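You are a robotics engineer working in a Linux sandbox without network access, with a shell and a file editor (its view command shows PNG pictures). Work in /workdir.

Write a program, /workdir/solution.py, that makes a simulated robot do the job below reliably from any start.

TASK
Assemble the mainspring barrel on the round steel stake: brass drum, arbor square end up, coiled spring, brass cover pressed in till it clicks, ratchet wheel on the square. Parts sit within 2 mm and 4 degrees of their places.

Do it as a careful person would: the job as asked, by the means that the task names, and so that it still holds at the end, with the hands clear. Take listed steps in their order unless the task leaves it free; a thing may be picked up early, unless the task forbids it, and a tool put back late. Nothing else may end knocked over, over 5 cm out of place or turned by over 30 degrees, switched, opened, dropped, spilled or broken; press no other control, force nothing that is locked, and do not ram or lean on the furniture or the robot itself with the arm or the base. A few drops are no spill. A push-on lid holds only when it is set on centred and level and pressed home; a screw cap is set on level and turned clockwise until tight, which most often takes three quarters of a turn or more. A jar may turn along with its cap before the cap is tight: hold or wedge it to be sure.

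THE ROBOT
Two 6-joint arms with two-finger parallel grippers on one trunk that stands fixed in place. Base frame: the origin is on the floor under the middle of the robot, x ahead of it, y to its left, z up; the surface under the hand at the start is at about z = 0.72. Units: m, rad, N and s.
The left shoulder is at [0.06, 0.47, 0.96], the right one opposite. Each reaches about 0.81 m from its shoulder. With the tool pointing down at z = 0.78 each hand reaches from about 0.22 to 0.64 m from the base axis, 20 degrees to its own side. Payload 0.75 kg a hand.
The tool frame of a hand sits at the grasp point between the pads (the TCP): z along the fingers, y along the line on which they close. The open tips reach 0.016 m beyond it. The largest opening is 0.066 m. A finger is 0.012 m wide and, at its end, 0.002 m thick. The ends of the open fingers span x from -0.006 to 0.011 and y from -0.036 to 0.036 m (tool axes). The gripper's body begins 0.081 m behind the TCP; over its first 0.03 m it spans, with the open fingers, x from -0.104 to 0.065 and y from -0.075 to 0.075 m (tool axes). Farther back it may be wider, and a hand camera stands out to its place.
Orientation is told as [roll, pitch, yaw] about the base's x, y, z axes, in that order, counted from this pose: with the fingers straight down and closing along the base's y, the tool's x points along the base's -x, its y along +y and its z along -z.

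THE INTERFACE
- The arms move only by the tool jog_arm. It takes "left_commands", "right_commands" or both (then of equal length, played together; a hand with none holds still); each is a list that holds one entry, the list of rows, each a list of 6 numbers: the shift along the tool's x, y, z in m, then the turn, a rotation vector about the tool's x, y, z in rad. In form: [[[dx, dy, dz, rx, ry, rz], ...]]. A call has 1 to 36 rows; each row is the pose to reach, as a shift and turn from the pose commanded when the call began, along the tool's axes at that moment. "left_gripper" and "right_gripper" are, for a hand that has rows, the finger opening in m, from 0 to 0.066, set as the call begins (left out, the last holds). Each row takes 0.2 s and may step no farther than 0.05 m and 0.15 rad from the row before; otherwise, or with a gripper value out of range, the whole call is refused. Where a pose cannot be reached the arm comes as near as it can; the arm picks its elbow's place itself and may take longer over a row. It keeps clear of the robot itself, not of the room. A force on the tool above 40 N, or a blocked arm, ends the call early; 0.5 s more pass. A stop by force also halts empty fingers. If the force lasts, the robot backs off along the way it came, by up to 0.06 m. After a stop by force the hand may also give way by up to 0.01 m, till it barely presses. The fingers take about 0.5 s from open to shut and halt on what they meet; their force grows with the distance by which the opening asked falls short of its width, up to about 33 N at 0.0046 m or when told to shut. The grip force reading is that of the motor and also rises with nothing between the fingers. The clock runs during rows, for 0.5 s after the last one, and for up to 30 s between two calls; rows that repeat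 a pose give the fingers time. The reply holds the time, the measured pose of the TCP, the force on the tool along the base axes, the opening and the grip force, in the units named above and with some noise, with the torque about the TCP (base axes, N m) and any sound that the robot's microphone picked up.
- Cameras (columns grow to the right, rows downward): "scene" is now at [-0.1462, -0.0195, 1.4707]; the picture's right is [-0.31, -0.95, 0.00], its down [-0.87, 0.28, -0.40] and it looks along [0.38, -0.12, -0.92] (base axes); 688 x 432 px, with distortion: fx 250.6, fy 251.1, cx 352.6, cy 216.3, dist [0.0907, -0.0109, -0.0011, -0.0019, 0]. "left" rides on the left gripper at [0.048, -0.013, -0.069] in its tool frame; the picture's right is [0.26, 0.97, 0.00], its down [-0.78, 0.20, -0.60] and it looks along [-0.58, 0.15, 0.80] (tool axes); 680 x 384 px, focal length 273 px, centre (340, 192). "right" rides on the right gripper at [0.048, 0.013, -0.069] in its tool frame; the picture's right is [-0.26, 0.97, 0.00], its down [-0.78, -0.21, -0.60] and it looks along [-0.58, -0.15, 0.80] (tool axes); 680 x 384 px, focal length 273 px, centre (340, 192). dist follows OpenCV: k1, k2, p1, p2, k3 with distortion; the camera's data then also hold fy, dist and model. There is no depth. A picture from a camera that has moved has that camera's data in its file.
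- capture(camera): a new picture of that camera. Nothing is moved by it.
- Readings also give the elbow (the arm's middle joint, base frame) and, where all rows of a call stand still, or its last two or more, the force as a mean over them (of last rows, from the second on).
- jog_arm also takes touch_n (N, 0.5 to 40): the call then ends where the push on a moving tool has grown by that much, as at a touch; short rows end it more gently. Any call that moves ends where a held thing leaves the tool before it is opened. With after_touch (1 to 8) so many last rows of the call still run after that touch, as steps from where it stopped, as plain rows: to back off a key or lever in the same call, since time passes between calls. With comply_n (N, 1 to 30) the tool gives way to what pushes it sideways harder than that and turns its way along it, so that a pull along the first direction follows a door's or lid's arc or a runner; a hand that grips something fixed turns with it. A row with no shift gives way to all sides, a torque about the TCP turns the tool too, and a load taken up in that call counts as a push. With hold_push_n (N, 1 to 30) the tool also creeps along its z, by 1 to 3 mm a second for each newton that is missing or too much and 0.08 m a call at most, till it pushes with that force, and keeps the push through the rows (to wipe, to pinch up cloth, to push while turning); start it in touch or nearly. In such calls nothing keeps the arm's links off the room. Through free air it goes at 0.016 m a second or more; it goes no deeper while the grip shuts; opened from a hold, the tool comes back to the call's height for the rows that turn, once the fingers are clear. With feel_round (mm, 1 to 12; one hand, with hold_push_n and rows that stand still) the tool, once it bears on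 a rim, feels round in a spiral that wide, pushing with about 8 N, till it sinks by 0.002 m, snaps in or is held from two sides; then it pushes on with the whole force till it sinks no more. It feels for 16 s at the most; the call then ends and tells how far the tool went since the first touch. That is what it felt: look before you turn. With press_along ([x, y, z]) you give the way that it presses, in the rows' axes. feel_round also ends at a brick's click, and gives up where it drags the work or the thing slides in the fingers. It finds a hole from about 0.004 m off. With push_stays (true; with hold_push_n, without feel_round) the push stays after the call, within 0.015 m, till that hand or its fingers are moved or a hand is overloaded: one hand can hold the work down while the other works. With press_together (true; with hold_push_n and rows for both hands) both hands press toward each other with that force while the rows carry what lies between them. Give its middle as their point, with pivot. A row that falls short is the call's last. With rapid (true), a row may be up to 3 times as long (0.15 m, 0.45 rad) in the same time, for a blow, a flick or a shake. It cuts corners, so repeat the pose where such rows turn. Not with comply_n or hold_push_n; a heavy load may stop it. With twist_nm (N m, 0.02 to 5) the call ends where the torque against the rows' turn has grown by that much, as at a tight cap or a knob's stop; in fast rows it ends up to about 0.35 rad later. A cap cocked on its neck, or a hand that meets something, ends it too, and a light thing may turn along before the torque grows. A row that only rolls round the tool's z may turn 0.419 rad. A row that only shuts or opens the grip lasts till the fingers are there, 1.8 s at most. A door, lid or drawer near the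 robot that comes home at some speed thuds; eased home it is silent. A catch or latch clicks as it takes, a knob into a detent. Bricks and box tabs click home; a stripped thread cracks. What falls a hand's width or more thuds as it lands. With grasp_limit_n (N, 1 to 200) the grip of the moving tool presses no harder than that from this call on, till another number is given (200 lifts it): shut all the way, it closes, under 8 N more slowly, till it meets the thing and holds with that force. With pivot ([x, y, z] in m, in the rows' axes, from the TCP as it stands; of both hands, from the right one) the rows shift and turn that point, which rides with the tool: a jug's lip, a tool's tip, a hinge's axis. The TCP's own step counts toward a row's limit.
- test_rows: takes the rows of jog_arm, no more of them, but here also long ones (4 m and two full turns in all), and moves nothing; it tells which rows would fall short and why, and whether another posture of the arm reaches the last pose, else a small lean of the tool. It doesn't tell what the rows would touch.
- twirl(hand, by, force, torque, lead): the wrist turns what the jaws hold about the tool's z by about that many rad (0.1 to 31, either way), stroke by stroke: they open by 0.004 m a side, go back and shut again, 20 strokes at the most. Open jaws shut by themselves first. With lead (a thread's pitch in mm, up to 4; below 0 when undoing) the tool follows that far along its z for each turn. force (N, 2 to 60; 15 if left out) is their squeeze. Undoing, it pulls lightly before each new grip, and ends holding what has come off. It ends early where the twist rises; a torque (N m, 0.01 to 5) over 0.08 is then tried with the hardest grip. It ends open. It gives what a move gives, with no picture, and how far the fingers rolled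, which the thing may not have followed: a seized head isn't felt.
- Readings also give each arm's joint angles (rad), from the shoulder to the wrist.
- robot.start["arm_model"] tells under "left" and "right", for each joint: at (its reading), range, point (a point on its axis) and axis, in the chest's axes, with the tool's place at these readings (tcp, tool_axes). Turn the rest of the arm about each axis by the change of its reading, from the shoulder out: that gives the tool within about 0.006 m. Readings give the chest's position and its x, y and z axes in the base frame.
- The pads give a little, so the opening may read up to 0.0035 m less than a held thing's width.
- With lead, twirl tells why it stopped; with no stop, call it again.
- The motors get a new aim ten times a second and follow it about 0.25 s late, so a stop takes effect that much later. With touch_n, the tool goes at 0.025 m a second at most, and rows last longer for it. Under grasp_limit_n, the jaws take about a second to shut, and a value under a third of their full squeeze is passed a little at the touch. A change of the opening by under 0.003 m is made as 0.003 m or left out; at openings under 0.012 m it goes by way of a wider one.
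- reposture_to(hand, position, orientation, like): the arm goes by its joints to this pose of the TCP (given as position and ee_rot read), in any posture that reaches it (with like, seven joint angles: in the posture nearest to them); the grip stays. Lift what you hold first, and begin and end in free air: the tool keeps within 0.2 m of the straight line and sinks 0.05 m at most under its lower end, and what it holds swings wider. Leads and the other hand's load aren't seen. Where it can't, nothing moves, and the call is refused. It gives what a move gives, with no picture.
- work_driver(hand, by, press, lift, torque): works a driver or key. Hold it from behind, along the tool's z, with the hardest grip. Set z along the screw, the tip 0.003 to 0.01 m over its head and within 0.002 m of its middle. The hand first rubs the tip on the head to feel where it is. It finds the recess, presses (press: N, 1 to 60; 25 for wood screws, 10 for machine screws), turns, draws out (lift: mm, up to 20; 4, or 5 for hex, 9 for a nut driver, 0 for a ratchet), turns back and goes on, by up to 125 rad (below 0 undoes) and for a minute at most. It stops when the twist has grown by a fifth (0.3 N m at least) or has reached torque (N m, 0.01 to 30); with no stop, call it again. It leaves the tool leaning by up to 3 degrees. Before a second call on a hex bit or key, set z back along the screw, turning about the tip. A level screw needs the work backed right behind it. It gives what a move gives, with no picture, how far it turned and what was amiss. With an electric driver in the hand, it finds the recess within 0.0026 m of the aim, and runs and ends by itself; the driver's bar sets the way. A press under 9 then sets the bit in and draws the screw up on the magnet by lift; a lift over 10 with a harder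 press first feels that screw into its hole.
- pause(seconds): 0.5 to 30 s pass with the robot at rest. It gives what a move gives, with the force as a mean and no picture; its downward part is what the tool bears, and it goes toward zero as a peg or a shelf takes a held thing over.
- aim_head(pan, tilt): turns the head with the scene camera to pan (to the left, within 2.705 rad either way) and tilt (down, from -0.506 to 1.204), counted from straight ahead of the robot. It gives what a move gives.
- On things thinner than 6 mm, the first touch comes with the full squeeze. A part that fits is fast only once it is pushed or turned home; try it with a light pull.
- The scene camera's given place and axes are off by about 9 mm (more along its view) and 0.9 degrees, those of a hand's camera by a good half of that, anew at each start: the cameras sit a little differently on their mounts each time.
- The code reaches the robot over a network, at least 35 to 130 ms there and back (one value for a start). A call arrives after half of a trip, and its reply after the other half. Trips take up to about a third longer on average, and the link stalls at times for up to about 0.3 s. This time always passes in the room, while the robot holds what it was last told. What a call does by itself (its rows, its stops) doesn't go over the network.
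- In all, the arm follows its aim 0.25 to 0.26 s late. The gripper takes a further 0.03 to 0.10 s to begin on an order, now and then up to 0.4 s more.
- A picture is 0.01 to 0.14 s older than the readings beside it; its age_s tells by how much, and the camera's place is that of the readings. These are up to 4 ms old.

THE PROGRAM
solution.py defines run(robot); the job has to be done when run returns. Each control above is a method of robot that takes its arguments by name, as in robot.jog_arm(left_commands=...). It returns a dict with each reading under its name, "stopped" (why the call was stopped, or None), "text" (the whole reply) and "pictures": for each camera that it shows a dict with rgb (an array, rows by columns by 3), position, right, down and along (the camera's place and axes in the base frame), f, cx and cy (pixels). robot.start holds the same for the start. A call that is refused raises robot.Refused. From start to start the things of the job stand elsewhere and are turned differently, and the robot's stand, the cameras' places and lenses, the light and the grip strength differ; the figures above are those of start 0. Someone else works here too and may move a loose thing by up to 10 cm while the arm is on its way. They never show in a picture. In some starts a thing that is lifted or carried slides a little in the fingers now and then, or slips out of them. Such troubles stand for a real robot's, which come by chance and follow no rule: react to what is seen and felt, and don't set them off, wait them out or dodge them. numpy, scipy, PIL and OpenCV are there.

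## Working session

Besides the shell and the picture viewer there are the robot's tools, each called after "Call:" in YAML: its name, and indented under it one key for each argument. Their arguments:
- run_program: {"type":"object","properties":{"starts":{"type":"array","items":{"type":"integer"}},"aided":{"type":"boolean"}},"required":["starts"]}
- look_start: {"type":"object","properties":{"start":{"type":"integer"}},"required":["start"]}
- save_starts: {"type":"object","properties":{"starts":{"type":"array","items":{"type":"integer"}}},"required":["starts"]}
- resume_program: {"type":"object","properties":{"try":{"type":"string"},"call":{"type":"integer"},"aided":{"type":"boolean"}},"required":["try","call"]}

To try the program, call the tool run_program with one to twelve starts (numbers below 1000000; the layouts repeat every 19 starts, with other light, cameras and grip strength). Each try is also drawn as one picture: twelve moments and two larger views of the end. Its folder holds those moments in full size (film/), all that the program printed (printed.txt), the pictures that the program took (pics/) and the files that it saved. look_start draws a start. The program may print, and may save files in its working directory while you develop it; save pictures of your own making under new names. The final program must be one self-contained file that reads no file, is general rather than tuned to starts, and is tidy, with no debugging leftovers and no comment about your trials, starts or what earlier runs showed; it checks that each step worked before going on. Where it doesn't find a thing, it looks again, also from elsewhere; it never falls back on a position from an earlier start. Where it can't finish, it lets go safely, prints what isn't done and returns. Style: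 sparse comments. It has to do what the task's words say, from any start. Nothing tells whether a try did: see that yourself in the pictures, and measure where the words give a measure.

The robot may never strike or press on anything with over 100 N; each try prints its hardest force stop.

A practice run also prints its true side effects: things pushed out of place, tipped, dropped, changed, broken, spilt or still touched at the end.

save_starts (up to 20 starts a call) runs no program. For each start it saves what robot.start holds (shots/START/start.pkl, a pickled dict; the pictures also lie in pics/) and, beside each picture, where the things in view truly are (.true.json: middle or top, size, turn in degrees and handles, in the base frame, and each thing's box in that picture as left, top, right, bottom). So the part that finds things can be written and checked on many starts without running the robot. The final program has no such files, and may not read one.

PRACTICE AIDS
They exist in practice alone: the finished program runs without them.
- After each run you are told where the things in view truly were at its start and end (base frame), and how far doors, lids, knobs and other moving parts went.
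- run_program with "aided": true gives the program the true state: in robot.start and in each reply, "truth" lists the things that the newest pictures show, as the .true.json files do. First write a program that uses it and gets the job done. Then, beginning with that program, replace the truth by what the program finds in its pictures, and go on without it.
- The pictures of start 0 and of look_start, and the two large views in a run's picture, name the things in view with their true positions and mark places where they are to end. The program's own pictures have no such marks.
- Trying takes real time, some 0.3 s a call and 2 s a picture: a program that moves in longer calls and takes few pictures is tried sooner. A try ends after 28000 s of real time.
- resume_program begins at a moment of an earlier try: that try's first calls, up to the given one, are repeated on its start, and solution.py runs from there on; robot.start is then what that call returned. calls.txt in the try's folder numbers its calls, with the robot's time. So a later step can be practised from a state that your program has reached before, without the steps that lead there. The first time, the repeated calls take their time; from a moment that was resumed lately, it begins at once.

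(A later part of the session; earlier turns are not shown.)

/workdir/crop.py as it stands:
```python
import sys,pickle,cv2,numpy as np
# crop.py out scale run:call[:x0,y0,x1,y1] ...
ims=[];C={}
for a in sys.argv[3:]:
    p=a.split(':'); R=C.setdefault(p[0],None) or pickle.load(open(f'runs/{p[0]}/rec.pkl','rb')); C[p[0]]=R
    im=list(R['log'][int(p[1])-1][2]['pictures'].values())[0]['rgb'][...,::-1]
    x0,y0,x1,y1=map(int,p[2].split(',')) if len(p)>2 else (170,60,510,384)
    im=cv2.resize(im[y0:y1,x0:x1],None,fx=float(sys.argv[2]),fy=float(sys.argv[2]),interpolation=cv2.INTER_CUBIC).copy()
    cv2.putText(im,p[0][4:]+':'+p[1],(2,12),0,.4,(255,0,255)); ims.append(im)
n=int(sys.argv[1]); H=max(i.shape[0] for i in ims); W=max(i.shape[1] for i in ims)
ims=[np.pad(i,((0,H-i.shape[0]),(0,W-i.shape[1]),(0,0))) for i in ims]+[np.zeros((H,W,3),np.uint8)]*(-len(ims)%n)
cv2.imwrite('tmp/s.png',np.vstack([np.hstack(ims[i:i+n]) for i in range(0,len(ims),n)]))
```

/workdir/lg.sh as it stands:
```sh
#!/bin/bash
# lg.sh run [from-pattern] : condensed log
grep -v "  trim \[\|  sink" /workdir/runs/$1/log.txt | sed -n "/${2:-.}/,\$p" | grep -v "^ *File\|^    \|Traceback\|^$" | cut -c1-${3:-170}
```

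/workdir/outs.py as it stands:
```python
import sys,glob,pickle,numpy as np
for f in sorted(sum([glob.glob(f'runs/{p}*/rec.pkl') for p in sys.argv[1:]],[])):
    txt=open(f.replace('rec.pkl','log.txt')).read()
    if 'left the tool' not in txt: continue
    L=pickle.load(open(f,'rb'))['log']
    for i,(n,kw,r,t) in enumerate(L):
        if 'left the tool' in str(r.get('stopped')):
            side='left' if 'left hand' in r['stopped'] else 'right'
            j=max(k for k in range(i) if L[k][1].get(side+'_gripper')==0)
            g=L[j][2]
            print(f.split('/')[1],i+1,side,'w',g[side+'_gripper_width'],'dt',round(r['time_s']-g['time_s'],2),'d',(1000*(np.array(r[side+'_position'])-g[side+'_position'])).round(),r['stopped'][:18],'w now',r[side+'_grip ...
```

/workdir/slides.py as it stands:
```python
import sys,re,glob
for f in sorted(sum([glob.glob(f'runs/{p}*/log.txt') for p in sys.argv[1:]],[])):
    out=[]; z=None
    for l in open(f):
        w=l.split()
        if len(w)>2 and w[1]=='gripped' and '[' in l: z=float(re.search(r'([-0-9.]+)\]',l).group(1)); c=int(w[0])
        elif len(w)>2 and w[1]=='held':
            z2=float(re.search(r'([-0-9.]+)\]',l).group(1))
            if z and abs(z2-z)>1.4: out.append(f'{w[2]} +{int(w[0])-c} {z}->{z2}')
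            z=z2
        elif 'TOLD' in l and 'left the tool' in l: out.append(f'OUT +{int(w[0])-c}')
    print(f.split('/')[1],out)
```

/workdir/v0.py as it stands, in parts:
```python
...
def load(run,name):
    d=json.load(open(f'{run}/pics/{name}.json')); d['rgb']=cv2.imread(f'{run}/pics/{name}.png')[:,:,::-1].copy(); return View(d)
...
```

Call:
run_program:
  starts: [42,46,47,49,50,51,52,53,55,56,38,44]
  aided: true

```text
start 42: the program ran to its end; ended at 514 s after 338 calls; force stops 0; side effects: none; picture: runs/021_start42/film.png
truly, at the start (base frame, m): toothed barrel drum middle [0.484, 0.101, 0.731], turned -149.0 degrees; barrel arbor middle [0.389, 0.21, 0.758], turned -125.0 degrees; coiled mainspring middle [0.522, -0.296, 0.727], turned 107.0 degrees; ratchet wheel middle [0.435, -0.112, 0.726], turned -153.0 degrees; barrel cover middle [0.375, 0.092, 0.725], turned 21.0 degrees; arbor block middle [0.389, 0.21, 0.731], turned -125.0 degrees; round steel stake middle [0.47, 0.0, 0.735], turned -90.0 degrees; socket switch middle [0.628, -0.016, 0.751], turned to -12.0 degrees (shut -12.0, open 12.0); solder reel middle [0.595, 0.105, 0.732], turned 90.0 degrees; steel parts tray middle [0.61, 0.225, 0.729], turned 92.0 degrees
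truly, at the end (base frame, m): toothed barrel drum middle [0.473, 0.0, 0.757], turned -105.0 degrees; barrel arbor middle [0.473, 0.0, 0.766], turned -97.0 degrees; ratchet wheel middle [0.473, 0.0, 0.783], turned -97.0 degrees; barrel cover middle [0.473, 0.0, 0.772], turned 74.0 degrees; tub lid middle [0.588, -0.725, 0.756], turned 90.0 degrees; black screw tub middle [0.588, -0.725, 0.739], turned 90.0 degrees; arbor block middle [0.39, 0.209, 0.731], turned -125.0 degrees
truly, parts that move: socket switch turns from -12 (shut) to 12 (open) degrees: -12 at the start, -12 to -12 on the way, -12 at the end; lighter button slides from 0 (shut) to 4 (open) mm: -0 at the start, -0 to -0 on the way, -0 at the end
trouble: the drum was not found
The barrel is assembled.

start 46: the program ran to its end; ended at 562 s after 361 calls; force stops 0; side effects: none; picture: runs/021_start46/film.png
truly, at the start (base frame, m): toothed barrel drum middle [0.405, -0.102, 0.731], turned -18.0 degrees; barrel arbor middle [0.332, 0.2, 0.758], turned -58.0 degrees; coiled mainspring middle [0.426, 0.142, 0.727], turned 158.0 degrees; ratchet wheel middle [0.403, -0.264, 0.726], turned -107.0 degrees; barrel cover middle [0.301, 0.016, 0.725], turned 7.0 degrees; round steel stake middle [0.42, 0.0, 0.735], turned -90.0 degrees; arbor block middle [0.332, 0.2, 0.731], turned -58.0 degrees; socket switch middle [0.578, -0.016, 0.751], turned to -12.0 degrees (shut -12.0, open 12.0); solder reel middle [0.545, 0.105, 0.732], turned 90.0 degrees; steel parts tray middle [0.56, 0.225, 0.729], turned 92.0 degrees; lighter button middle [0.687, -0.162, 0.725], slid to -0.0 (shut 0.0, open 0.004)
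truly, at the end (base frame, m): toothed barrel drum middle [0.421, -0.001, 0.757], turned 108.0 degrees; barrel arbor middle [0.421, -0.002, 0.766], turned -99.0 degrees; ratchet wheel middle [0.421, -0.001, 0.783], turned -100.0 degrees; barrel cover middle [0.421, -0.001, 0.772], turned -35.0 degrees; tub lid middle [0.538, -0.725, 0.756], turned 90.0 degrees; black screw tub middle [0.538, -0.725, 0.739], turned 90.0 degrees; arbor block middle [0.333, 0.198, 0.731], turned -58.0 degrees; steel parts tray middle [0.56, 0.225, 0.729], turned 92.0 degrees
truly, parts that move: socket switch turns from -12 (shut) to 12 (open) degrees: -12 at the start, -12 to -12 on the way, -12 at the end; lighter button slides from 0 (shut) to 4 (open) mm: -0 at the start, -0 to -0 on the way, -0 at the end
trouble: the stake was not found
trouble: the stake was not found
trouble: the arbor does not sit well in the fingers
The barrel is assembled.

start 47: the program ran to its end; ended at 398 s after 272 calls; force stops 0; side effects: none; picture: runs/021_start47/film.png
truly, at the start (base frame, m): toothed barrel drum middle [0.388, 0.16, 0.731], turned 172.0 degrees; barrel arbor middle [0.408, 0.286, 0.758], turned -106.0 degrees; coiled mainspring middle [0.307, 0.25, 0.727], turned -140.0 degrees; ratchet wheel middle [0.463, 0.139, 0.726], turned -51.0 degrees; barrel cover middle [0.399, -0.122, 0.725], turned -32.0 degrees; round steel stake middle [0.42, 0.05, 0.735], turned -90.0 degrees; arbor block middle [0.408, 0.286, 0.731], turned -106.0 degrees; socket switch middle [0.578, 0.035, 0.751], turned to -12.0 degrees (shut -12.0, open 12.0); solder reel middle [0.545, 0.155, 0.732], turned 90.0 degrees; steel parts tray middle [0.56, 0.275, 0.729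], turned 92.0 degrees; lighter button middle [0.687, -0.112, 0.725], slid to -0.0 (shut 0.0, open 0.004); soldering iron rest middle [0.67, 0.18, 0.736], turned 90.0 degrees
truly, at the end (base frame, m): toothed barrel drum middle [0.421, 0.049, 0.757], turned 137.0 degrees; barrel arbor middle [0.421, 0.049, 0.766], turned -154.0 degrees; ratchet wheel middle [0.421, 0.049, 0.783], turned -64.0 degrees; barrel cover middle [0.421, 0.049, 0.772], turned 15.0 degrees; tub lid middle [0.538, -0.675, 0.756], turned 90.0 degrees; black screw tub middle [0.538, -0.675, 0.739], turned 90.0 degrees; arbor block middle [0.408, 0.286, 0.731], turned -106.0 degrees; steel parts tray middle [0.56, 0.275, 0.729], turned 92.0 degrees
truly, parts that move: socket switch turns from -12 (shut) to 12 (open) degrees: -12 at the start, -12 to -12 on the way, -12 at the end; lighter button slides from 0 (shut) to 4 (open) mm: -0 at the start, -0 to -0 on the way, -0 at the end
trouble: no pose of the hand reaches there
The barrel is assembled.

start 49: the program ran to its end; ended at 472 s after 318 calls; force stops 0; side effects: none; picture: runs/021_start49/film.png
truly, at the start (base frame, m): toothed barrel drum middle [0.412, -0.155, 0.731], turned -86.0 degrees; barrel arbor middle [0.439, 0.205, 0.758], turned -63.0 degrees; coiled mainspring middle [0.533, -0.224, 0.727], turned -110.0 degrees; ratchet wheel middle [0.427, 0.081, 0.726], turned -169.0 degrees; barrel cover middle [0.333, 0.057, 0.725], turned 35.0 degrees; arbor block middle [0.439, 0.205, 0.731], turned -63.0 degrees; round steel stake middle [0.47, 0.0, 0.735], turned -90.0 degrees; solder reel middle [0.595, 0.105, 0.732], turned 90.0 degrees; socket switch middle [0.628, -0.016, 0.751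], turned to -12.0 degrees (shut -12.0, open 12.0); steel parts tray middle [0.61, 0.225, 0.729], turned 92.0 degrees
truly, at the end (base frame, m): toothed barrel drum middle [0.471, -0.001, 0.757], turned -60.0 degrees; barrel arbor middle [0.471, -0.001, 0.766], turned -111.0 degrees; ratchet wheel middle [0.471, -0.001, 0.783], turned 159.0 degrees; barrel cover middle [0.471, -0.001, 0.772], turned -15.0 degrees; tub lid middle [0.588, -0.725, 0.756], turned 90.0 degrees; black screw tub middle [0.588, -0.725, 0.739], turned 90.0 degrees; arbor block middle [0.44, 0.204, 0.731], turned -63.0 degrees
truly, parts that move: socket switch turns from -12 (shut) to 12 (open) degrees: -12 at the start, -12 to -12 on the way, -12 at the end; lighter button slides from 0 (shut) to 4 (open) mm: -0 at the start, -0 to -0 on the way, -0 at the end; meter dial turns from 0 (shut) to -100 (open) degrees: -0 at the start, -0 to -0 on the way, -0 at the end
The barrel is assembled.

start 50: the program ran to its end; ended at 448 s after 311 calls; force stops 0; side effects: none; picture: runs/021_start50/film.png
truly, at the start (base frame, m): toothed barrel drum middle [0.354, 0.185, 0.731], turned 99.0 degrees; barrel arbor middle [0.459, 0.233, 0.758], turned -112.0 degrees; coiled mainspring middle [0.34, -0.21, 0.727], turned -140.0 degrees; ratchet wheel middle [0.377, -0.052, 0.726], turned -147.0 degrees; barrel cover middle [0.523, -0.121, 0.725], turned -101.0 degrees; arbor block middle [0.459, 0.233, 0.731], turned -112.0 degrees; round steel stake middle [0.47, 0.05, 0.735], turned -90.0 degrees; solder reel middle [0.595, 0.155, 0.732], turned 90.0 degrees; steel parts tray middle [0.61, 0.275, 0.729], turned 92.0 degrees; socket switch middle [0.628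, 0.034, 0.751], turned to -12.0 degrees (shut -12.0, open 12.0); soldering iron rest middle [0.72, 0.18, 0.736], turned 90.0 degrees; lighter button middle [0.737, -0.112, 0.725], slid to -0.0 (shut 0.0, open 0.004)
truly, at the end (base frame, m): toothed barrel drum middle [0.471, 0.045, 0.757], turned 59.0 degrees; barrel arbor middle [0.471, 0.045, 0.766], turned -146.0 degrees; ratchet wheel middle [0.471, 0.045, 0.783], turned -145.0 degrees; barrel cover middle [0.471, 0.045, 0.772], turned -144.0 degrees; tub lid middle [0.588, -0.675, 0.756], turned 90.0 degrees; black screw tub middle [0.588, -0.675, 0.739], turned 90.0 degrees; arbor block middle [0.459, 0.232, 0.731], turned -113.0 degrees; steel parts tray middle [0.61, 0.275, 0.729], turned 92.0 degrees
truly, parts that move: socket switch turns from -12 (shut) to 12 (open) degrees: -12 at the start, -12 to -12 on the way, -12 at the end; lighter button slides from 0 (shut) to 4 (open) mm: -0 at the start, -0 to -0 on the way, -0 at the end; meter dial turns from 0 (shut) to -100 (open) degrees: -0 at the start, -0 to -0 on the way, -0 at the end
The barrel is assembled.

start 51: the program ran to its end; ended at 517 s after 366 calls; force stops 0; side effects: none; picture: runs/021_start51/film.png
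truly, at the start (base frame, m): toothed barrel drum middle [0.315, 0.049, 0.731], turned -21.0 degrees; barrel arbor middle [0.351, 0.236, 0.758], turned -69.0 degrees; coiled mainspring middle [0.427, 0.146, 0.727], turned 159.0 degrees; ratchet wheel middle [0.362, -0.138, 0.726], turned -29.0 degrees; barrel cover middle [0.467, -0.107, 0.725], turned -50.0 degrees; arbor block middle [0.351, 0.236, 0.731], turned -69.0 degrees; round steel stake middle [0.42, 0.05, 0.735], turned -90.0 degrees; solder reel middle [0.545, 0.155, 0.732], turned 90.0 degrees; steel parts tray middle [0.56, 0.275, 0.729], turned 92.0 degrees; socket switch middle [0.578, 0.034, 0.751], turned to -12.0 degrees (shut -12.0, open 12.0); soldering iron rest middle [0.67, 0.18, 0.736], turned 90.0 degrees; lighter button middle [0.687, -0.112, 0.725], slid to -0.0 (shut 0.0, open 0.004)
truly, at the end (base frame, m): toothed barrel drum middle [0.42, 0.049, 0.757], turned 144.0 degrees; barrel arbor middle [0.42, 0.049, 0.766], turned -93.0 degrees; ratchet wheel middle [0.421, 0.048, 0.783], turned -3.0 degrees; barrel cover middle [0.42, 0.049, 0.772], turned 97.0 degrees; tub lid middle [0.538, -0.675, 0.756], turned 90.0 degrees; black screw tub middle [0.538, -0.675, 0.739], turned 90.0 degrees; arbor block middle [0.351, 0.237, 0.731], turned -70.0 degrees; steel parts tray middle [0.56, 0.275, 0.729], turned 92.0 degrees
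truly, parts that move: socket switch turns from -12 (shut) to 12 (open) degrees: -12 at the start, -12 to -12 on the way, -12 at the end; lighter button slides from 0 (shut) to 4 (open) mm: -0 at the start, -0 to -0 on the way, -0 at the end
trouble: the drum was not found
The barrel is assembled.

start 52: the program ran to its end; ended at 434 s after 285 calls; force stops 0; side effects: none; picture: runs/021_start52/film.png
truly, at the start (base frame, m): toothed barrel drum middle [0.422, 0.16, 0.731], turned -137.0 degrees; barrel arbor middle [0.46, 0.276, 0.758], turned -86.0 degrees; coiled mainspring middle [0.525, 0.171, 0.727], turned 34.0 degrees; ratchet wheel middle [0.48, -0.036, 0.726], turned 87.0 degrees; barrel cover middle [0.421, -0.181, 0.725], turned -55.0 degrees; arbor block middle [0.46, 0.276, 0.731], turned -86.0 degrees; round steel stake middle [0.52, 0.05, 0.735], turned -90.0 degrees; solder reel middle [0.645, 0.155, 0.732], turned 90.0 degrees; steel parts tray middle [0.66, 0.275, 0.729], turned 92.0 degrees; socket switch middle [0.678, 0.034, 0.751], turned to -12.0 degrees (shut -12.0, open 12.0)
truly, at the end (base frame, m): toothed barrel drum middle [0.522, 0.048, 0.757], turned -107.0 degrees; barrel arbor middle [0.522, 0.048, 0.766], turned -132.0 degrees; ratchet wheel middle [0.522, 0.048, 0.783], turned 47.0 degrees; barrel cover middle [0.522, 0.048, 0.772], turned 24.0 degrees; arbor block middle [0.46, 0.275, 0.731], turned -86.0 degrees; tub lid middle [0.638, -0.675, 0.756], turned 90.0 degrees; black screw tub middle [0.638, -0.675, 0.739], turned 90.0 degrees
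truly, parts that move: socket switch turns from -12 (shut) to 12 (open) degrees: -12 at the start, -12 to -12 on the way, -12 at the end
trouble: the drum was not found
The barrel is assembled.

start 53: the program ran to its end; ended at 615 s after 409 calls; force stops 0; side effects: none; picture: runs/021_start53/film.png
truly, at the start (base frame, m): toothed barrel drum middle [0.366, 0.196, 0.731], turned -54.0 degrees; barrel arbor middle [0.415, 0.303, 0.758], turned -100.0 degrees; coiled mainspring middle [0.403, -0.098, 0.727], turned 24.0 degrees; ratchet wheel middle [0.39, 0.111, 0.726], turned -80.0 degrees; barrel cover middle [0.497, 0.189, 0.725], turned 116.0 degrees; arbor block middle [0.415, 0.303, 0.731], turned -100.0 degrees; round steel stake middle [0.47, 0.05, 0.735], turned -90.0 degrees; solder reel middle [0.595, 0.155, 0.732], turned 90.0 degrees; steel parts tray middle [0.61, 0.275, 0.729], turned 92.0 degrees; socket switch middle [0.628, 0.035, 0.751], turned to -12.0 degrees (shut -12.0, open 12.0)
truly, at the end (base frame, m): toothed barrel drum middle [0.469, 0.046, 0.757], turned -75.0 degrees; ratchet wheel middle [0.419, 0.072, 0.725], turned -114.0 degrees; barrel cover middle [0.469, 0.046, 0.772], turned -110.0 degrees; tub lid middle [0.588, -0.675, 0.756], turned 90.0 degrees; arbor block middle [0.416, 0.302, 0.731], turned -100.0 degrees; black screw tub middle [0.588, -0.675, 0.739], turned 90.0 degrees; steel parts tray middle [0.61, 0.275, 0.729], turned 92.0 degrees
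truly, parts that move: socket switch turns from -12 (shut) to 12 (open) degrees: -12 at the start, -12 to -12 on the way, -12 at the end
trouble: the left arm stopped short: stopped in row 8 (left hand): the held thi
trouble: the left arm stopped short: stopped in row 9 (left hand): the held thi
trouble: the ratchet was not found
trouble: the fingers did not get to the ratchet
trouble: the ratchet was not found
trouble: the ratchet was not gripped
trouble: the ratchet was not found
trouble: the ratchet was not found
trouble: the ratchet was not found
Not done: ratchet, because the ratchet was not found.
trouble: None
trouble: None

start 55: the program ran to its end; ended at 464 s after 309 calls; force stops 0; side effects: none; picture: runs/021_start55/film.png
truly, at the start (base frame, m): toothed barrel drum middle [0.423, 0.205, 0.731], turned 18.0 degrees; barrel arbor middle [0.408, 0.296, 0.758], turned -89.0 degrees; coiled mainspring middle [0.412, -0.024, 0.727], turned 17.0 degrees; ratchet wheel middle [0.543, -0.096, 0.726], turned 55.0 degrees; barrel cover middle [0.303, 0.15, 0.725], turned 29.0 degrees; arbor block middle [0.408, 0.296, 0.731], turned -89.0 degrees; round steel stake middle [0.47, 0.1, 0.735], turned -90.0 degrees; solder reel middle [0.595, 0.205, 0.732], turned 90.0 degrees; steel parts tray middle [0.61, 0.325, 0.729], turned 92.0 degrees; socket switch middle [0.628, 0.085, 0.751], turned to -12.0 degrees (shut -12.0, open 12.0); soldering iron rest middle [0.72, 0.23, 0.736], turned 90.0 degrees
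truly, at the end (base frame, m): toothed barrel drum middle [0.472, 0.098, 0.757], turned -11.0 degrees; barrel arbor middle [0.472, 0.098, 0.766], turned -109.0 degrees; ratchet wheel middle [0.472, 0.098, 0.783], turned 72.0 degrees; barrel cover middle [0.472, 0.098, 0.772], turned 22.0 degrees; tub lid middle [0.588, -0.625, 0.756], turned 90.0 degrees; black screw tub middle [0.588, -0.625, 0.739], turned 90.0 degrees; arbor block middle [0.408, 0.296, 0.731], turned -89.0 degrees; steel parts tray middle [0.61, 0.325, 0.729], turned 92.0 degrees
truly, parts that move: socket switch turns from -12 (shut) to 12 (open) degrees: -12 at the start, -12 to -12 on the way, -12 at the end; lighter button slides from 0 (shut) to 4 (open) mm: -0 at the start, -0 to -0 on the way, -0 at the end; meter dial turns from 0 (shut) to -100 (open) degrees: -0 at the start, -0 to -0 on the way, -0 at the end
trouble: the spring is not in its place
trouble: the spring was not gripped
trouble: the ratchet was not found
The barrel is assembled.

start 56: the program ran to its end; ended at 467 s after 309 calls; force stops 0; side effects: none; picture: runs/021_start56/film.png
truly, at the start (base frame, m): toothed barrel drum middle [0.407, 0.121, 0.731], turned 157.0 degrees; barrel arbor middle [0.401, 0.258, 0.758], turned -110.0 degrees; coiled mainspring middle [0.531, -0.096, 0.727], turned 10.0 degrees; ratchet wheel middle [0.536, 0.194, 0.726], turned 108.0 degrees; barrel cover middle [0.428, -0.092, 0.725], turned -124.0 degrees; arbor block middle [0.401, 0.258, 0.731], turned -110.0 degrees; round steel stake middle [0.52, 0.1, 0.735], turned -90.0 degrees; solder reel middle [0.645, 0.205, 0.732], turned 90.0 degrees; socket switch middle [0.678, 0.084, 0.751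], turned to -12.0 degrees (shut -12.0, open 12.0); steel parts tray middle [0.66, 0.325, 0.729], turned 92.0 degrees
truly, at the end (base frame, m): toothed barrel drum middle [0.52, 0.101, 0.757], turned 144.0 degrees; barrel arbor middle [0.52, 0.101, 0.766], turned -145.0 degrees; ratchet wheel middle [0.521, 0.101, 0.783], turned 125.0 degrees; barrel cover middle [0.52, 0.101, 0.772], turned -153.0 degrees; tub lid middle [0.638, -0.625, 0.756], turned 90.0 degrees; black screw tub middle [0.638, -0.625, 0.739], turned 90.0 degrees; arbor block middle [0.402, 0.256, 0.731], turned -110.0 degrees; steel parts tray middle [0.66, 0.325, 0.729], turned 92.0 degrees
truly, parts that move: socket switch turns from -12 (shut) to 12 (open) degrees: -12 at the start, -12 to -12 on the way, -12 at the end
trouble: the cover was not found
The barrel is assembled.

start 38: the program ran to its end; ended at 401 s after 286 calls; force stops 0; side effects: none; picture: runs/021_start38/film.png
truly, at the start (base frame, m): toothed barrel drum middle [0.315, 0.176, 0.731], turned 76.0 degrees; barrel arbor middle [0.405, 0.201, 0.758], turned -85.0 degrees; coiled mainspring middle [0.44, 0.11, 0.727], turned 66.0 degrees; ratchet wheel middle [0.32, -0.096, 0.726], turned 10.0 degrees; barrel cover middle [0.33, -0.326, 0.725], turned 128.0 degrees; arbor block middle [0.405, 0.201, 0.731], turned -85.0 degrees; round steel stake middle [0.42, 0.0, 0.735], turned -90.0 degrees; solder reel middle [0.545, 0.105, 0.732], turned 90.0 degrees; steel parts tray middle [0.56, 0.225, 0.729], turned 92.0 degrees; socket switch middle [0.578, -0.015, 0.751], turned to -12.0 degrees (shut -12.0, open 12.0); soldering iron rest middle [0.67, 0.13, 0.736], turned 90.0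 degrees; lighter button middle [0.687, -0.162, 0.725], slid to -0.0 (shut 0.0, open 0.004); orange lighter middle [0.723, -0.164, 0.725], turned -174.0 degrees; movement cover middle [0.706, -0.357, 0.722], turned 19.0 degrees
truly, at the end (base frame, m): toothed barrel drum middle [0.421, -0.002, 0.757], turned 38.0 degrees; barrel arbor middle [0.421, -0.002, 0.766], turned -123.0 degrees; ratchet wheel middle [0.421, -0.003, 0.783], turned 57.0 degrees; barrel cover middle [0.421, -0.002, 0.772], turned -91.0 degrees; tub lid middle [0.538, -0.725, 0.756], turned 90.0 degrees; black screw tub middle [0.538, -0.725, 0.739], turned 90.0 degrees; arbor block middle [0.405, 0.2, 0.731], turned -85.0 degrees; steel parts tray middle [0.56, 0.225, 0.729], turned 92.0 degrees
truly, parts that move: socket switch turns from -12 (shut) to 12 (open) degrees: -12 at the start, -12 to -12 on the way, -12 at the end; lighter button slides from 0 (shut) to 4 (open) mm: -0 at the start, -0 to -0 on the way, -0 at the end
The barrel is assembled.

start 44: the program ran to its end; ended at 661 s after 429 calls; force stops 0; side effects: none; picture: runs/021_start44/film.png
truly, at the start (base frame, m): toothed barrel drum middle [0.532, -0.175, 0.731], turned -22.0 degrees; barrel arbor middle [0.52, 0.19, 0.758], turned -85.0 degrees; coiled mainspring middle [0.438, 0.216, 0.727], turned -9.0 degrees; ratchet wheel middle [0.413, -0.259, 0.726], turned -69.0 degrees; barrel cover middle [0.428, -0.117, 0.725], turned -88.0 degrees; arbor block middle [0.52, 0.19, 0.731], turned -85.0 degrees; round steel stake middle [0.52, 0.0, 0.735], turned -90.0 degrees; solder reel middle [0.645, 0.105, 0.732], turned 90.0 degrees; steel parts tray middle [0.66, 0.225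, 0.729], turned 92.0 degrees
truly, at the end (base frame, m): toothed barrel drum middle [0.522, -0.003, 0.757], turned -143.0 degrees; barrel arbor middle [0.521, -0.003, 0.766], turned -110.0 degrees; ratchet wheel middle [0.521, -0.004, 0.783], turned 159.0 degrees; barrel cover middle [0.522, -0.003, 0.772], turned -146.0 degrees; tub lid middle [0.638, -0.725, 0.756], turned 90.0 degrees; black screw tub middle [0.638, -0.725, 0.739], turned 90.0 degrees
truly, parts that move: socket switch turns from -12 (shut) to 12 (open) degrees: -12 at the start, -12 to -12 on the way, -12 at the end; red power button slides from 0 (shut) to 3 (open) mm: -0 at the start, -0 to -0 on the way, -0 at the end; meter dial turns from 0 (shut) to -100 (open) degrees: -0 at the start, -0 to -0 on the way, -0 at the end
trouble: the drum was not found
trouble: the right arm stopped short: stopped in row 9 (right hand): the held t
trouble: the fingers did not get to the cover
The barrel is assembled.
```

```bash
cd /workdir; python3 outs.py 021; ./lg.sh 021_start53 "===== ratchet" 150 | grep -v "  seat\|press " | head -70
```

```text
021_start44 216 right w 0.014 dt 5.0 d [-0. -2. 88.] stopped in row 9 ( w now 0.0 []
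021_start53 178 left w 0.0148 dt 4.6 d [-2.  2. 89.] stopped in row 8 ( w now 0.0 []
021_start53 258 left w 0.0135 dt 7.0 d [ 44. -29.  97.] stopped in row 9 ( w now 0.0 ['heard: thud']
236 ===== ratchet
237 yaw left 3.80 cost 0.08 [1.0 0.8 1.5 -0.5 1.0 -1.1]
239 refind ratchet 2.20 d [8.7 2.7 -1.1] sag [2.6 2.0 -3.7] at [391.3 117.8 718.9]
240 yaw left 3.80 cost -0.91 [1.0 0.8 1.4 -0.5 1.0 -1.1]
242 refind ratchet 2.75 d [-0.4 0.5 0.7] sag [2.2 1.4 -3.9] at [390.9 118.2 719.7]
244 refind ratchet 2.76 d [-0.0 0.1 0.1] sag [2.2 1.1 -3.9] at [390.8 118.4 719.8]
251 grasp miss [1.2 -1.5 -0.8]
253 gripped 13.50 [0.8 -1.8 5.3] 33.00
256 held ratchet 2.06 [-0.1 -0.1 8.3] tilt [-24.5 -0.1] spin 147.46 w 13.50
257 yaw left 3.03 cost 0.06 [0.9 0.8 1.2 -0.4 0.9 -2.0]
258 TOLD ['heard: thud', 'stopped in row 9 (left hand): the held thing left the tool; the commanded pose is now the measured one']
258 TROUBLE Trouble('the left arm stopped short: stopped in row 9 (left hand): the held thing left the tool; the commanded pose is now the measured on
262 yaw left 2.62 cost 19.58 [0.9 0.8 1.6 -0.4 0.4 -2.4]
264 refind ratchet 0.43 d [0.0 0.0 0.0] sag [1.2 1.3 -4.4] at [437.5 82.4 719.8]
264 refind ratchet 0.43 d [0.0 0.0 0.0] sag [1.2 1.3 -4.4] at [437.5 82.4 719.8]
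264 TROUBLE Lost('the ratchet was not found')
268 survey ratchet [382.6 63.2 720.0] 0.65 (array([384.,  59., 725.]), 180, -113.0)
269 yaw left 4.19 cost 0.69 [1.0 1.1 0.9 -0.4 1.4 -0.9]
271 refind ratchet 1.90 d [-1.7 5.6 -8.3] sag [0.1 2.9 -4.9] at [380.8 68.8 711.7]
272 yaw left 4.45 cost 0.27 [1.0 1.1 0.9 -0.3 1.4 -0.6]
274 refind ratchet 1.88 d [2.8 -5.1 8.3] sag [-0.8 3.3 -5.3] at [383.6 63.7 720.0]
276 refind ratchet 1.31 d [3.2 -0.7 3.5] sag [-3.0 4.4 -6.3] at [386.9 63.1 723.5]
284 grasp miss [-0.7 -1.8 4.0]
286 refind ratchet 1.58 d [0.9 0.4 -1.1] sag [-4.9 5.5 -7.2] at [387.8 63.4 722.4]
291 grasp miss [0.6 -2.6 4.5]
293 refind ratchet 1.28 d [2.3 2.0 2.4] sag [-6.2 6.2 -7.8] at [390.1 65.4 724.8]
299 grasp miss [0.2 -0.5 2.9]
299 TROUBLE Trouble('the fingers did not get to the ratchet')
302 yaw left 3.80 cost 0.18 [1.0 0.8 1.4 -0.5 0.9 -1.0]
304 refind ratchet 2.02 d [0.6 4.4 -13.5] sag [-0.3 2.8 -5.1] at [390.7 69.8 711.3]
305 yaw left 3.80 cost -0.93 [1.0 0.9 1.2 -0.5 1.1 -1.1]
307 refind ratchet 0.59 d [0.0 0.0 0.0] sag [-0.3 2.8 -5.1] at [390.7 69.8 711.3]
307 TROUBLE Lost('the ratchet was not found')
312 survey ratchet [386.6 65.3 720.0] 0.62 (array([392.,  59., 725.]), 180, -108.0)
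313 yaw left 3.14 cost 0.63 [1.1 0.8 1.5 -0.6 0.7 -1.6]
315 refind ratchet 1.94 d [6.2 5.7 -9.8] sag [-1.2 1.0 -5.5] at [392.7 71.0 710.2]
316 yaw left 3.14 cost -0.07 [1.0 0.8 1.6 -0.7 0.6 -1.5]
318 refind ratchet 1.08 d [3.2 -2.9 3.1] sag [-2.5 1.2 -6.2] at [395.9 68.1 713.3]
320 refind ratchet 1.89 d [3.7 -4.7 5.4] sag [-3.1 1.3 -6.4] at [399.7 63.4 718.7]
328 grasp miss [1.2 -1.3 -1.3]
330 gripped 2.10 [3.9 -3.4 8.2] 32.90
330 TROUBLE Trouble('the ratchet was not gripped')
335 yaw left 2.75 cost 4.06 [1.0 0.7 1.7 -0.5 0.4 -2.1]
337 refind ratchet 1.84 d [9.8 13.5 -9.1] sag [3.2 2.4 -3.5] at [409.5 72.3 709.7]
338 yaw left 2.75 cost 1.88 [1.0 0.8 1.6 -0.6 0.5 -2.0]
340 refind ratchet 0.13 d [0.0 0.0 0.0] sag [3.2 2.4 -3.5] at [409.5 72.3 709.7]
340 TROUBLE Lost('the ratchet was not found')
346 survey ratchet [402.5 75.2 720.0] 0.49 (array([407.,  68., 725.]), 180, -113.0)
347 yaw left 3.53 cost 2.41 [1.0 0.9 1.3 -0.5 1.0 -1.3]
349 refind ratchet 1.93 d [5.0 8.0 -10.2] sag [-2.1 3.4 -5.9] at [407.5 83.1 709.8]
350 yaw left 3.53 cost 3.27 [1.0 0.9 1.4 -0.5 0.8 -1.3]
352 refind ratchet 1.86 d [1.4 -6.1 7.9] sag [-2.8 3.9 -6.2] at [408.9 77.0 717.7]
354 refind ratchet 1.06 d [3.5 -5.2 4.4] sag [-5.0 3.8 -7.2] at [412.4 71.8 722.2]
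366 grasp miss [1.1 -1.7 -2.8]
368 refind ratchet 0.82 d [0.0 0.0 0.0] sag [-5.0 3.8 -7.2] at [412.4 71.8 722.2]
368 TROUBLE Lost('the ratchet was not found')
373 survey ratchet [402.5 75.3 720.0] 0.30 (array([413.,  67., 725.]), 180, -112.0)
374 yaw left 3.27 cost 0.58 [1.0 0.8 1.5 -0.6 0.8 -1.5]
376 refind ratchet 2.01 d [8.6 7.1 -10.5] sag [-2.6 0.0 -6.2] at [411.1 82.4 709.5]
377 yaw left 3.27 cost 1.75 [1.0 0.8 1.6 -0.7 0.6 -1.4]
379 refind ratchet 1.74 d [5.8 -5.4 6.5] sag [-3.4 0.2 -6.5] at [416.9 76.9 716.1]
381 refind ratchet 1.83 d [3.5 -4.6 4.6] sag [-3.8 0.4 -6.7] at [420.4 72.4 720.6]
391 grasp miss [0.8 -0.0 -3.5]
393 refind ratchet 0.82 d [0.0 0.0 0.0] sag [-3.8 0.4 -6.7] at [420.4 72.4 720.6]
393 TROUBLE Lost('the ratchet was not found')
398 survey ratchet [416.4 77.2 720.0] 0.07 (array([419.,  72., 725.]), 180, -114.0)
399 yaw left 2.62 cost 4.55 [0.9 0.7 1.7 -0.5 0.4 -2.2]
402 refind ratchet 1.87 d [5.6 2.1 -9.4] sag [0.5 2.9 -4.7] at [422.0 79.3 710.6]
403 yaw left 2.62 cost 7.57 [0.9 0.8 1.6 -0.4 0.4 -2.4]
405 refind ratchet 0.87 d [0.0 0.0 0.0] sag [0.5 2.9 -4.7] at [422.0 79.3 710.6]
```

```bash
cd /workdir && cat > moved.py <<'E'
import sys,glob,pickle,numpy as np,re
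for f in sorted(sum([glob.glob(f'runs/{p}*/rec.pkl') for p in sys.argv[1:]],[])):
    R=pickle.load(open(f,'rb')); L=R['log']
    marks={}
    for l in open(f.replace('rec.pkl','log.txt')):
        w=l.split()
        if '=====' in l: marks[int(w[0])]=w[2]
    last=None; out=[]; part='-'; on=False
    for i,(n,kw,r,t) in enumerate(L):
        part=marks.get(i,part)
        T={t['name']:t for t in r.get('truth',[])}
        t=T.get('round steel stake')
        d=T.get('toothed barrel drum')
        if t is None and d and abs(d['centre'][2]-.757)<.0006: t=d
        if t:
            p=np.round(np.array(t['centre'][:2])*1000,1)
            if last is None: first=p
            elif np.abs(p-last).max()>0.4: out.append(f'{part[:3]}{i+1}:{p[0]-first[0]:.0f},{p[1]-first[1]:.0f}')
            last=p
    print(f.split('/')[1][4:],' '.join(out))
E
python3 moved.py 021
```

```text
start38 dru48:0,-1 dru49:1,-1 cov152:0,-1 cov154:1,-1 cov194:0,-1 cov197:1,-1 rat286:1,-2
start42 spr118:1,0 spr135:0,0 spr151:1,0 spr153:0,0 spr192:2,0 rat249:3,1 rat251:2,0 rat291:3,1 rat294:2,0 rat338:3,0
start44 dru96:1,0 dru97:1,-1 arb149:1,-2 cov198:1,-3 cov201:1,-2 cov255:1,-3 cov257:1,-2 cov335:2,-2 rat347:1,-3 rat350:2,-2 rat383:1,-3 rat385:2,-2 rat428:2,-3
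start46 spr199:0,-2 rat263:1,-3 rat265:0,-2 rat302:1,-3 rat309:0,-2 rat360:1,-1
start47 cov142:0,-1 cov145:0,0 rat272:1,-1
start49 spr135:0,-1 spr137:0,0 spr169:0,-1 spr171:0,0 rat317:1,-1
start50 spr96:0,-1 spr98:0,0 spr130:0,-1 spr133:0,0 spr167:1,-4 cov172:1,-5 cov174:1,-4 cov211:1,-5 cov213:1,-4 rat310:1,-5
start51 cov175:0,-1 cov177:0,0 rat278:0,-1 rat280:0,0 rat366:0,-1
start52 arb107:1,-1 spr151:2,-1 cov156:1,-2 cov158:2,-1 cov193:1,-2 cov195:2,-1 rat285:2,-2
start53 spr146:0,-3 rat265:-1,-4 rat270:0,-3 rat310:-1,-4 rat314:0,-3 rat343:-1,-4 rat348:0,-3 rat371:-1,-4 rat375:0,-3 rat396:-1,-4 rat400:0,-3 rat408:-1,-4
start55 spr130:2,-2
start56 spr104:0,-1 spr106:0,0 spr138:0,-1 spr141:0,0 spr171:-1,1 cov176:-1,2 cov178:-1,1 cov211:-1,2 cov213:-1,1 cov220:-1,2 cov224:-1,1 rat309:0,1
```

```bash
cd /workdir && python3 slides.py 021; echo; ./lg.sh 021_start46 . 170 | grep -B3 -A3 TROUBLE | grep -v "  seat" | head -40; echo; ./lg.sh 021_start47 . 170 | grep -B4 -A4 TROUBLE; echo;  ./lg.sh 021_start44 . 170 | grep -B8 -A1 "TROUBLE.*fingers"
```

```text
021_start38 ['spring +10 8.9->7.3']
021_start42 []
021_start44 ['spring +3 9.4->10.8', 'OUT +2', 'cover +3 5.9->10.0']
021_start46 ['arbor +6 23.6->36.2', 'arbor +9 36.2->24.9']
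021_start47 []
021_start49 []
021_start50 []
021_start51 ['cover +3 7.7->5.7']
021_start52 []
021_start53 ['OUT +2', 'ratchet +3 5.3->8.3', 'OUT +5']
021_start55 ['drum +6 14.2->19.1']
021_start56 ['spring +8 10.6->8.5']

 13 yaw left 3.14 cost 0.26 [1.0 1.0 1.0 -0.5 1.0 -1.9]
 15 refind stake 0.77 d [0.0 0.0 0.0] sag [0.0 0.0 0.0] at [441.9 -13.7 720.0]
 15 refind stake 0.77 d [0.0 0.0 0.0] sag [0.0 0.0 0.0] at [441.9 -13.7 720.0]
 15 TROUBLE Lost('the stake was not found')
 18 survey stake [575.0 239.3 720.0] 0.13 (array([420.,   0., 735.]), 0, -90.0)
 21 refind stake 0.32 d [0.0 0.0 0.0] sag [0.0 0.0 0.0] at [575.0 239.3 720.0]
 21 refind stake 0.50 d [0.0 0.0 0.0] sag [0.0 0.0 0.0] at [575.0 239.3 720.0]
 21 TROUBLE Lost('the stake was not found')
 25 survey stake [439.9 -14.0 720.0] 0.12 (array([420.,   0., 735.]), 0, -90.0)
 27 refind stake 1.68 d [-14.5 22.2 -1.5] sag [1.7 1.5 0.8] at [425.4 8.2 718.5]
 29 refind stake 1.48 d [2.1 -0.3 1.1] sag [2.3 1.7 1.1] at [427.5 7.8 719.7]
--
136 held arbor 1.38 [-0.6 -0.1 23.6] tilt [-25.9 1.7] spin 173.65 w 12.30
137 yaw left 3.14 cost -0.92 [1.1 0.9 1.2 -0.5 0.9 -1.7]
139 held arbor 0.98 [1.0 2.3 36.2] tilt [-25.5 1.8] spin 172.98 w 12.30
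139 TROUBLE Trouble('the arbor does not sit well in the fingers')
140 yaw left 3.14 cost -0.95 [1.0 0.9 1.1 -0.5 1.0 -1.8]
142 held arbor 1.37 [-0.6 0.2 24.9] tilt [-25.5 1.5] spin 176.00 w 12.30
142 refind stake 1.39 d [-0.6 0.9 0.2] sag [2.6 0.7 -2.3] at [426.8 8.5 719.8]

138 ===== cover
139 yaw left 3.27 cost 0.04 [1.2 1.1 1.0 -0.6 1.0 -1.6]
141 refind cover 0.34 d [0.0 0.0 0.0] sag [-2.9 -2.0 1.1] at [370.5 -45.4 720.0]
141 refind cover 1.50 d [22.3 -84.6 0.3] sag [-3.7 -1.1 0.7] at [392.8 -130.0 720.3]
141 TROUBLE Misfit('no pose of the hand reaches there')
144 yaw right 5.11 cost 0.24 [0.6 0.7 1.7 0.7 0.8 1.3]
146 refind cover 1.91 d [8.3 5.3 3.4] sag [2.6 -2.6 1.3] at [401.1 -124.7 723.7]
147 yaw right 5.11 cost -0.99 [0.6 0.8 1.6 0.7 0.9 1.3]
149 refind cover 2.05 d [1.5 1.5 2.0] sag [2.4 -2.7 1.1] at [402.6 -123.2 725.7]

260 yaw left 3.14 cost -0.83 [1.1 0.9 1.4 -0.8 0.7 -1.5]
262 refind cover 1.90 d [4.8 2.7 -1.7] sag [-1.7 1.4 0.7] at [413.9 23.8 716.5]
264 refind cover 1.70 d [0.2 -0.6 0.7] sag [-1.7 1.5 0.7] at [414.1 23.2 717.2]
274 grasp miss [-0.6 -3.6 0.6]
276 refind cover 1.69 d [0.2 -0.2 0.0] sag [-1.6 1.0 0.8] at [414.2 23.0 717.2]
282 grasp miss [-1.0 -4.4 0.4]
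284 refind cover 1.68 d [0.2 0.4 -0.3] sag [-1.7 1.3 0.7] at [414.5 23.4 716.9]
291 grasp miss [-0.2 -3.7 1.1]
291 TROUBLE Trouble('the fingers did not get to the cover')
294 yaw left 3.80 cost 1.57 [1.1 1.2 0.8 -0.6 1.3 -1.2]
```

```bash
cd /workdir && sed -n '/===== spring/,/===== cover/p' runs/021_start55/log.txt | grep -v "seat drum\|seat arbor" | cut -c1-150 | tail -52; echo; sed -n '/===== spring/,/===== cover/p' runs/021_start50/log.txt | cut -c1-130 | tail -22
```

```text
 99 yaw left 3.14 cost 0.05 [1.1 1.0 1.0 -0.5 1.0 -1.8]
101 refind spring 1.82 d [8.0 -0.5 -3.5] sag [1.0 2.2 -2.3] at [410.8 -22.9 716.5]
102 yaw left 3.14 cost -1.00 [1.1 1.1 1.0 -0.4 1.0 -1.8]
104 refind spring 1.86 d [0.7 2.5 0.6] sag [1.0 2.2 -2.3] at [411.5 -20.4 717.1]
106 refind spring 1.68 d [0.0 0.2 0.1] sag [1.0 2.2 -2.4] at [411.5 -20.1 717.3]
106   trim [-0.6 1.2 2.2] lag [1.1 2.1 10.7 6.2 -4.6 -5.0]
107   sink [-1.0 2.2 -0.7] lag [-1.1 8.6 9.0 2.8 8.4 -1.0]
107 grasp miss [-1.0 2.2 -0.7]
109 gripped 39.80 [-0.9 2.2 9.7] 32.10
112 held spring 1.60 [-1.1 0.4 10.1] tilt [-26.2 -2.0] spin 179.89 w 39.80
113 yaw left 3.93 cost -0.94 [0.9 1.0 1.0 -0.4 1.3 -1.3]
115 held spring 1.26 [-1.1 0.6 10.5] tilt [-26.7 -1.2] spin 179.95 w 39.80
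115 refind stake 1.67 d [-0.1 -0.4 0.6] sag [0.9 2.3 -2.4] at [466.4 102.3 716.8]
117 held spring 1.76 [-1.1 0.3 10.0] tilt [-26.3 -2.7] spin 179.97 w 39.80
117 refind stake 1.52 d [0.2 0.0 -0.2] sag [0.9 2.4 -2.4] at [466.7 102.3 716.5]
117   trim [-0.2 -1.6 4.1] lag [2.9 8.0 9.2 6.9 -0.2 -1.3]
118   trim [0.0 0.9 2.3] lag [1.8 9.5 13.1 5.9 -8.1 -0.5]
120 held spring 1.82 [-1.1 0.1 9.7] tilt [-24.9 -3.5] spin -179.99 w 39.80
120 refind stake 1.56 d [0.3 0.4 0.2] sag [0.9 2.5 -2.4] at [467.0 102.8 716.7]
120   trim [-0.0 0.6 4.6] lag [2.3 2.2 19.8 -2.3 -7.1 -2.9]
121   trim [0.1 -1.3 2.9] lag [-2.3 9.9 8.2 3.9 2.7 -2.5]
122   trim [0.5 0.2 2.9] lag [0.8 10.5 7.0 6.1 -4.9 -3.3]
123   trim [0.4 0.2 2.7] lag [-2.4 10.5 7.6 6.1 -5.5 -2.9]
125   sink [-0.8 1.0 7.4] lag [3.2 5.4 9.4 -1.2 2.4 4.5]
126   sink [-0.5 1.3 3.7] lag [1.8 5.4 8.4 0.5 5.4 5.8]
127   sink [-0.6 1.2 0.3] lag [-2.3 6.3 4.7 0.5 8.4 4.6]
127 down [-0.6 1.2 41.5] lag [-2.3 6.3 4.7 0.5 8.4 4.6] [-1.7, 2.8, 1.8]
128   sink [-0.2 0.3 0.2] lag [-1.4 4.2 4.5 -0.7 1.2 5.5]
128 end [-0.2 0.3 40.2] lag [-1.4 4.2 4.5 -0.7 1.2 5.5] [-0.3, -1.4, 4.5]
134 refind stake 1.50 d [3.0 -2.0 1.0] sag [2.3 3.1 -1.7] at [470.0 100.7 717.7]
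134   seat spring 2.19 [-2.5 0.4 40.9] tilt [0.0 -0.0] spin 46.42 (array([473.,  97., 757.]), 0, 61.0)
136 refind stake 1.52 d [0.1 -0.7 -0.5] sag [2.3 3.1 -1.7] at [470.1 100.0 717.3]
136   seat spring 2.41 [-2.0 0.2 41.1] tilt [-0.0 0.0] spin 46.42 (array([473.,  97., 757.]), 0, 61.0)
136 TROUBLE Trouble('the spring is not in its place')
137 yaw left 3.14 cost 27.80 [0.9 0.8 1.4 -0.5 0.8 -1.9]
139 refind spring 1.93 d [2.3 1.3 1.1] sag [0.9 2.2 -2.4] at [470.4 101.6 759.5]
140 yaw left 1.05 cost 25.85 [0.6 0.9 1.2 0.5 1.1 1.4]
143 refind spring 2.20 d [1.7 -5.5 6.3] sag [1.9 1.7 -1.9] at [472.1 96.0 765.8]
144 yaw left 4.06 cost 26.73 [0.9 1.1 0.8 -0.4 1.4 -1.2]
147 refind spring 1.48 d [-0.5 2.8 -15.3] sag [2.2 3.1 -1.8] at [471.6 98.9 750.5]
148 yaw left 0.79 cost 28.93 [0.6 1.0 1.0 0.4 1.2 1.2]
151 refind spring 2.03 d [-0.3 -3.5 15.3] sag [1.9 1.8 -1.9] at [471.4 95.4 765.8]
153 refind spring 1.97 d [2.0 0.8 -2.5] sag [1.9 1.8 -1.9] at [473.3 96.3 763.3]
155 refind spring 1.83 d [1.0 0.6 -0.3] sag [1.9 1.7 -1.9] at [474.3 96.9 763.1]
155   trim [0.6 -0.6 1.6] lag [2.3 12.5 8.6 -6.1 -1.5 3.7]
156   sink [-0.4 1.0 -0.1] lag [2.5 7.5 9.0 -5.5 -0.5 1.2]
156 grasp miss [-0.4 1.0 -0.1]
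158 gripped 51.80 [1.1 1.8 9.9] 32.20
158 TROUBLE Trouble('the spring was not gripped')
165 refind stake 1.48 d [-0.4 3.1 -0.4] sag [0.4 4.4 -2.6] at [469.7 103.1 716.9]
165   seat spring 2.41 [-1.9 -0.1 40.7] tilt [-0.0 0.0] spin 46.41 (array([473.,  98., 757.]), 0, 61.0)
165 ===== cover

151   trim [0.2 0.9 3.1] lag [0.9 9.6 12.7 6.4 -2.4 1.7]
153 held spring 1.62 [-0.6 -0.2 10.7] tilt [-27.7 -6.2] spin -146.20 w 40.70
153 refind stake 1.57 d [-0.2 -0.0 0.1] sag [-0.5 0.3 0.6] at [466.9 44.7 719.6]
153   trim [-0.3 0.7 4.2] lag [4.3 10.2 -3.3 0.8 5.8 -2.7]
154   trim [-0.1 1.0 3.4] lag [3.7 10.6 -1.2 0.2 3.2 -2.8]
155   trim [-0.6 0.5 0.4] lag [-3.9 12.9 3.9 0.9 -3.6 0.3]
156   trim [-1.0 0.5 -0.1] lag [2.5 13.3 3.9 4.2 6.2 -1.5]
157   trim [-0.2 -1.1 0.7] lag [3.0 54.6 4.3 5.6 2.4 -0.8]
158   trim [0.3 -1.4 2.0] lag [3.2 52.5 4.5 4.1 -7.1 -1.0]
159   trim end [0.0 0.9 2.4]
161   sink [-1.4 0.3 6.6] lag [-2.7 10.3 5.5 8.3 2.6 -3.9]
162   sink [-0.0 -0.2 4.1] lag [1.5 6.6 5.3 8.1 0.7 -6.9]
163   sink [-1.2 -0.0 0.5] lag [-2.2 7.9 4.9 7.3 4.6 -6.1]
163 down [-1.2 -0.0 41.7] lag [-2.2 7.9 4.9 7.3 4.6 -6.1] [-3.0, 4.9, 1.4]
164   sink [0.5 -0.1 1.2] lag [1.2 6.1 6.3 5.1 -1.7 -6.1]
165   sink [0.3 -0.1 0.3] lag [-4.2 8.3 5.7 4.9 -6.3 0.2]
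165 end [0.3 -0.1 40.3] lag [-4.2 8.3 5.7 4.9 -6.3 0.2] [0.8, -1.2, 1.7]
171 refind stake 1.50 d [1.3 -4.7 0.5] sag [-0.2 0.5 0.7] at [468.2 40.0 720.1]
171   seat drum 2.28 [0.0 -0.5 25.5] tilt [0.0 0.0] spin -44.03 (array([471.,  45., 757.]), 0, 59.0)
171   seat arbor 1.46 [0.1 -0.5 17.7] tilt [-0.7 1.0] spin 31.90 (array([471.,  45., 766.]), 0, -147.0)
171   seat spring 1.95 [0.1 0.7 36.5] tilt [0.0 0.0] spin 46.17 (array([472.,  45., 757.]), 0, -91.0)
171 ===== cover
```

```bash
cd /workdir && python3 crop.py 4 0.9 021_start46:15:120,0,500,384 021_start46:136:150,0,530,384 021_start46:139:150,0,530,384 021_start55:134:150,0,530,384; ./lg.sh 021_start55 "===== ratchet" 150 | head -8
```

```text
218 ===== ratchet
220 yaw right 4.84 cost 0.25 [0.5 1.1 0.9 0.5 1.0 1.7]
222 refind ratchet 1.79 d [9.5 -7.1 -4.2] sag [0.8 0.9 0.4] at [543.4 -97.4 715.8]
223 yaw right 4.84 cost -0.85 [0.5 1.1 0.8 0.5 1.1 1.7]
225 refind ratchet 2.54 d [-2.1 0.9 2.1] sag [-0.2 1.0 -0.1] at [541.3 -96.5 717.9]
227 refind ratchet 2.57 d [0.3 0.1 -0.4] sag [-0.1 1.0 -0.0] at [541.6 -96.5 717.6]
231 grasp miss [0.7 1.5 -0.3]
233 gripped 13.80 [1.6 0.4 6.1] 32.10
```

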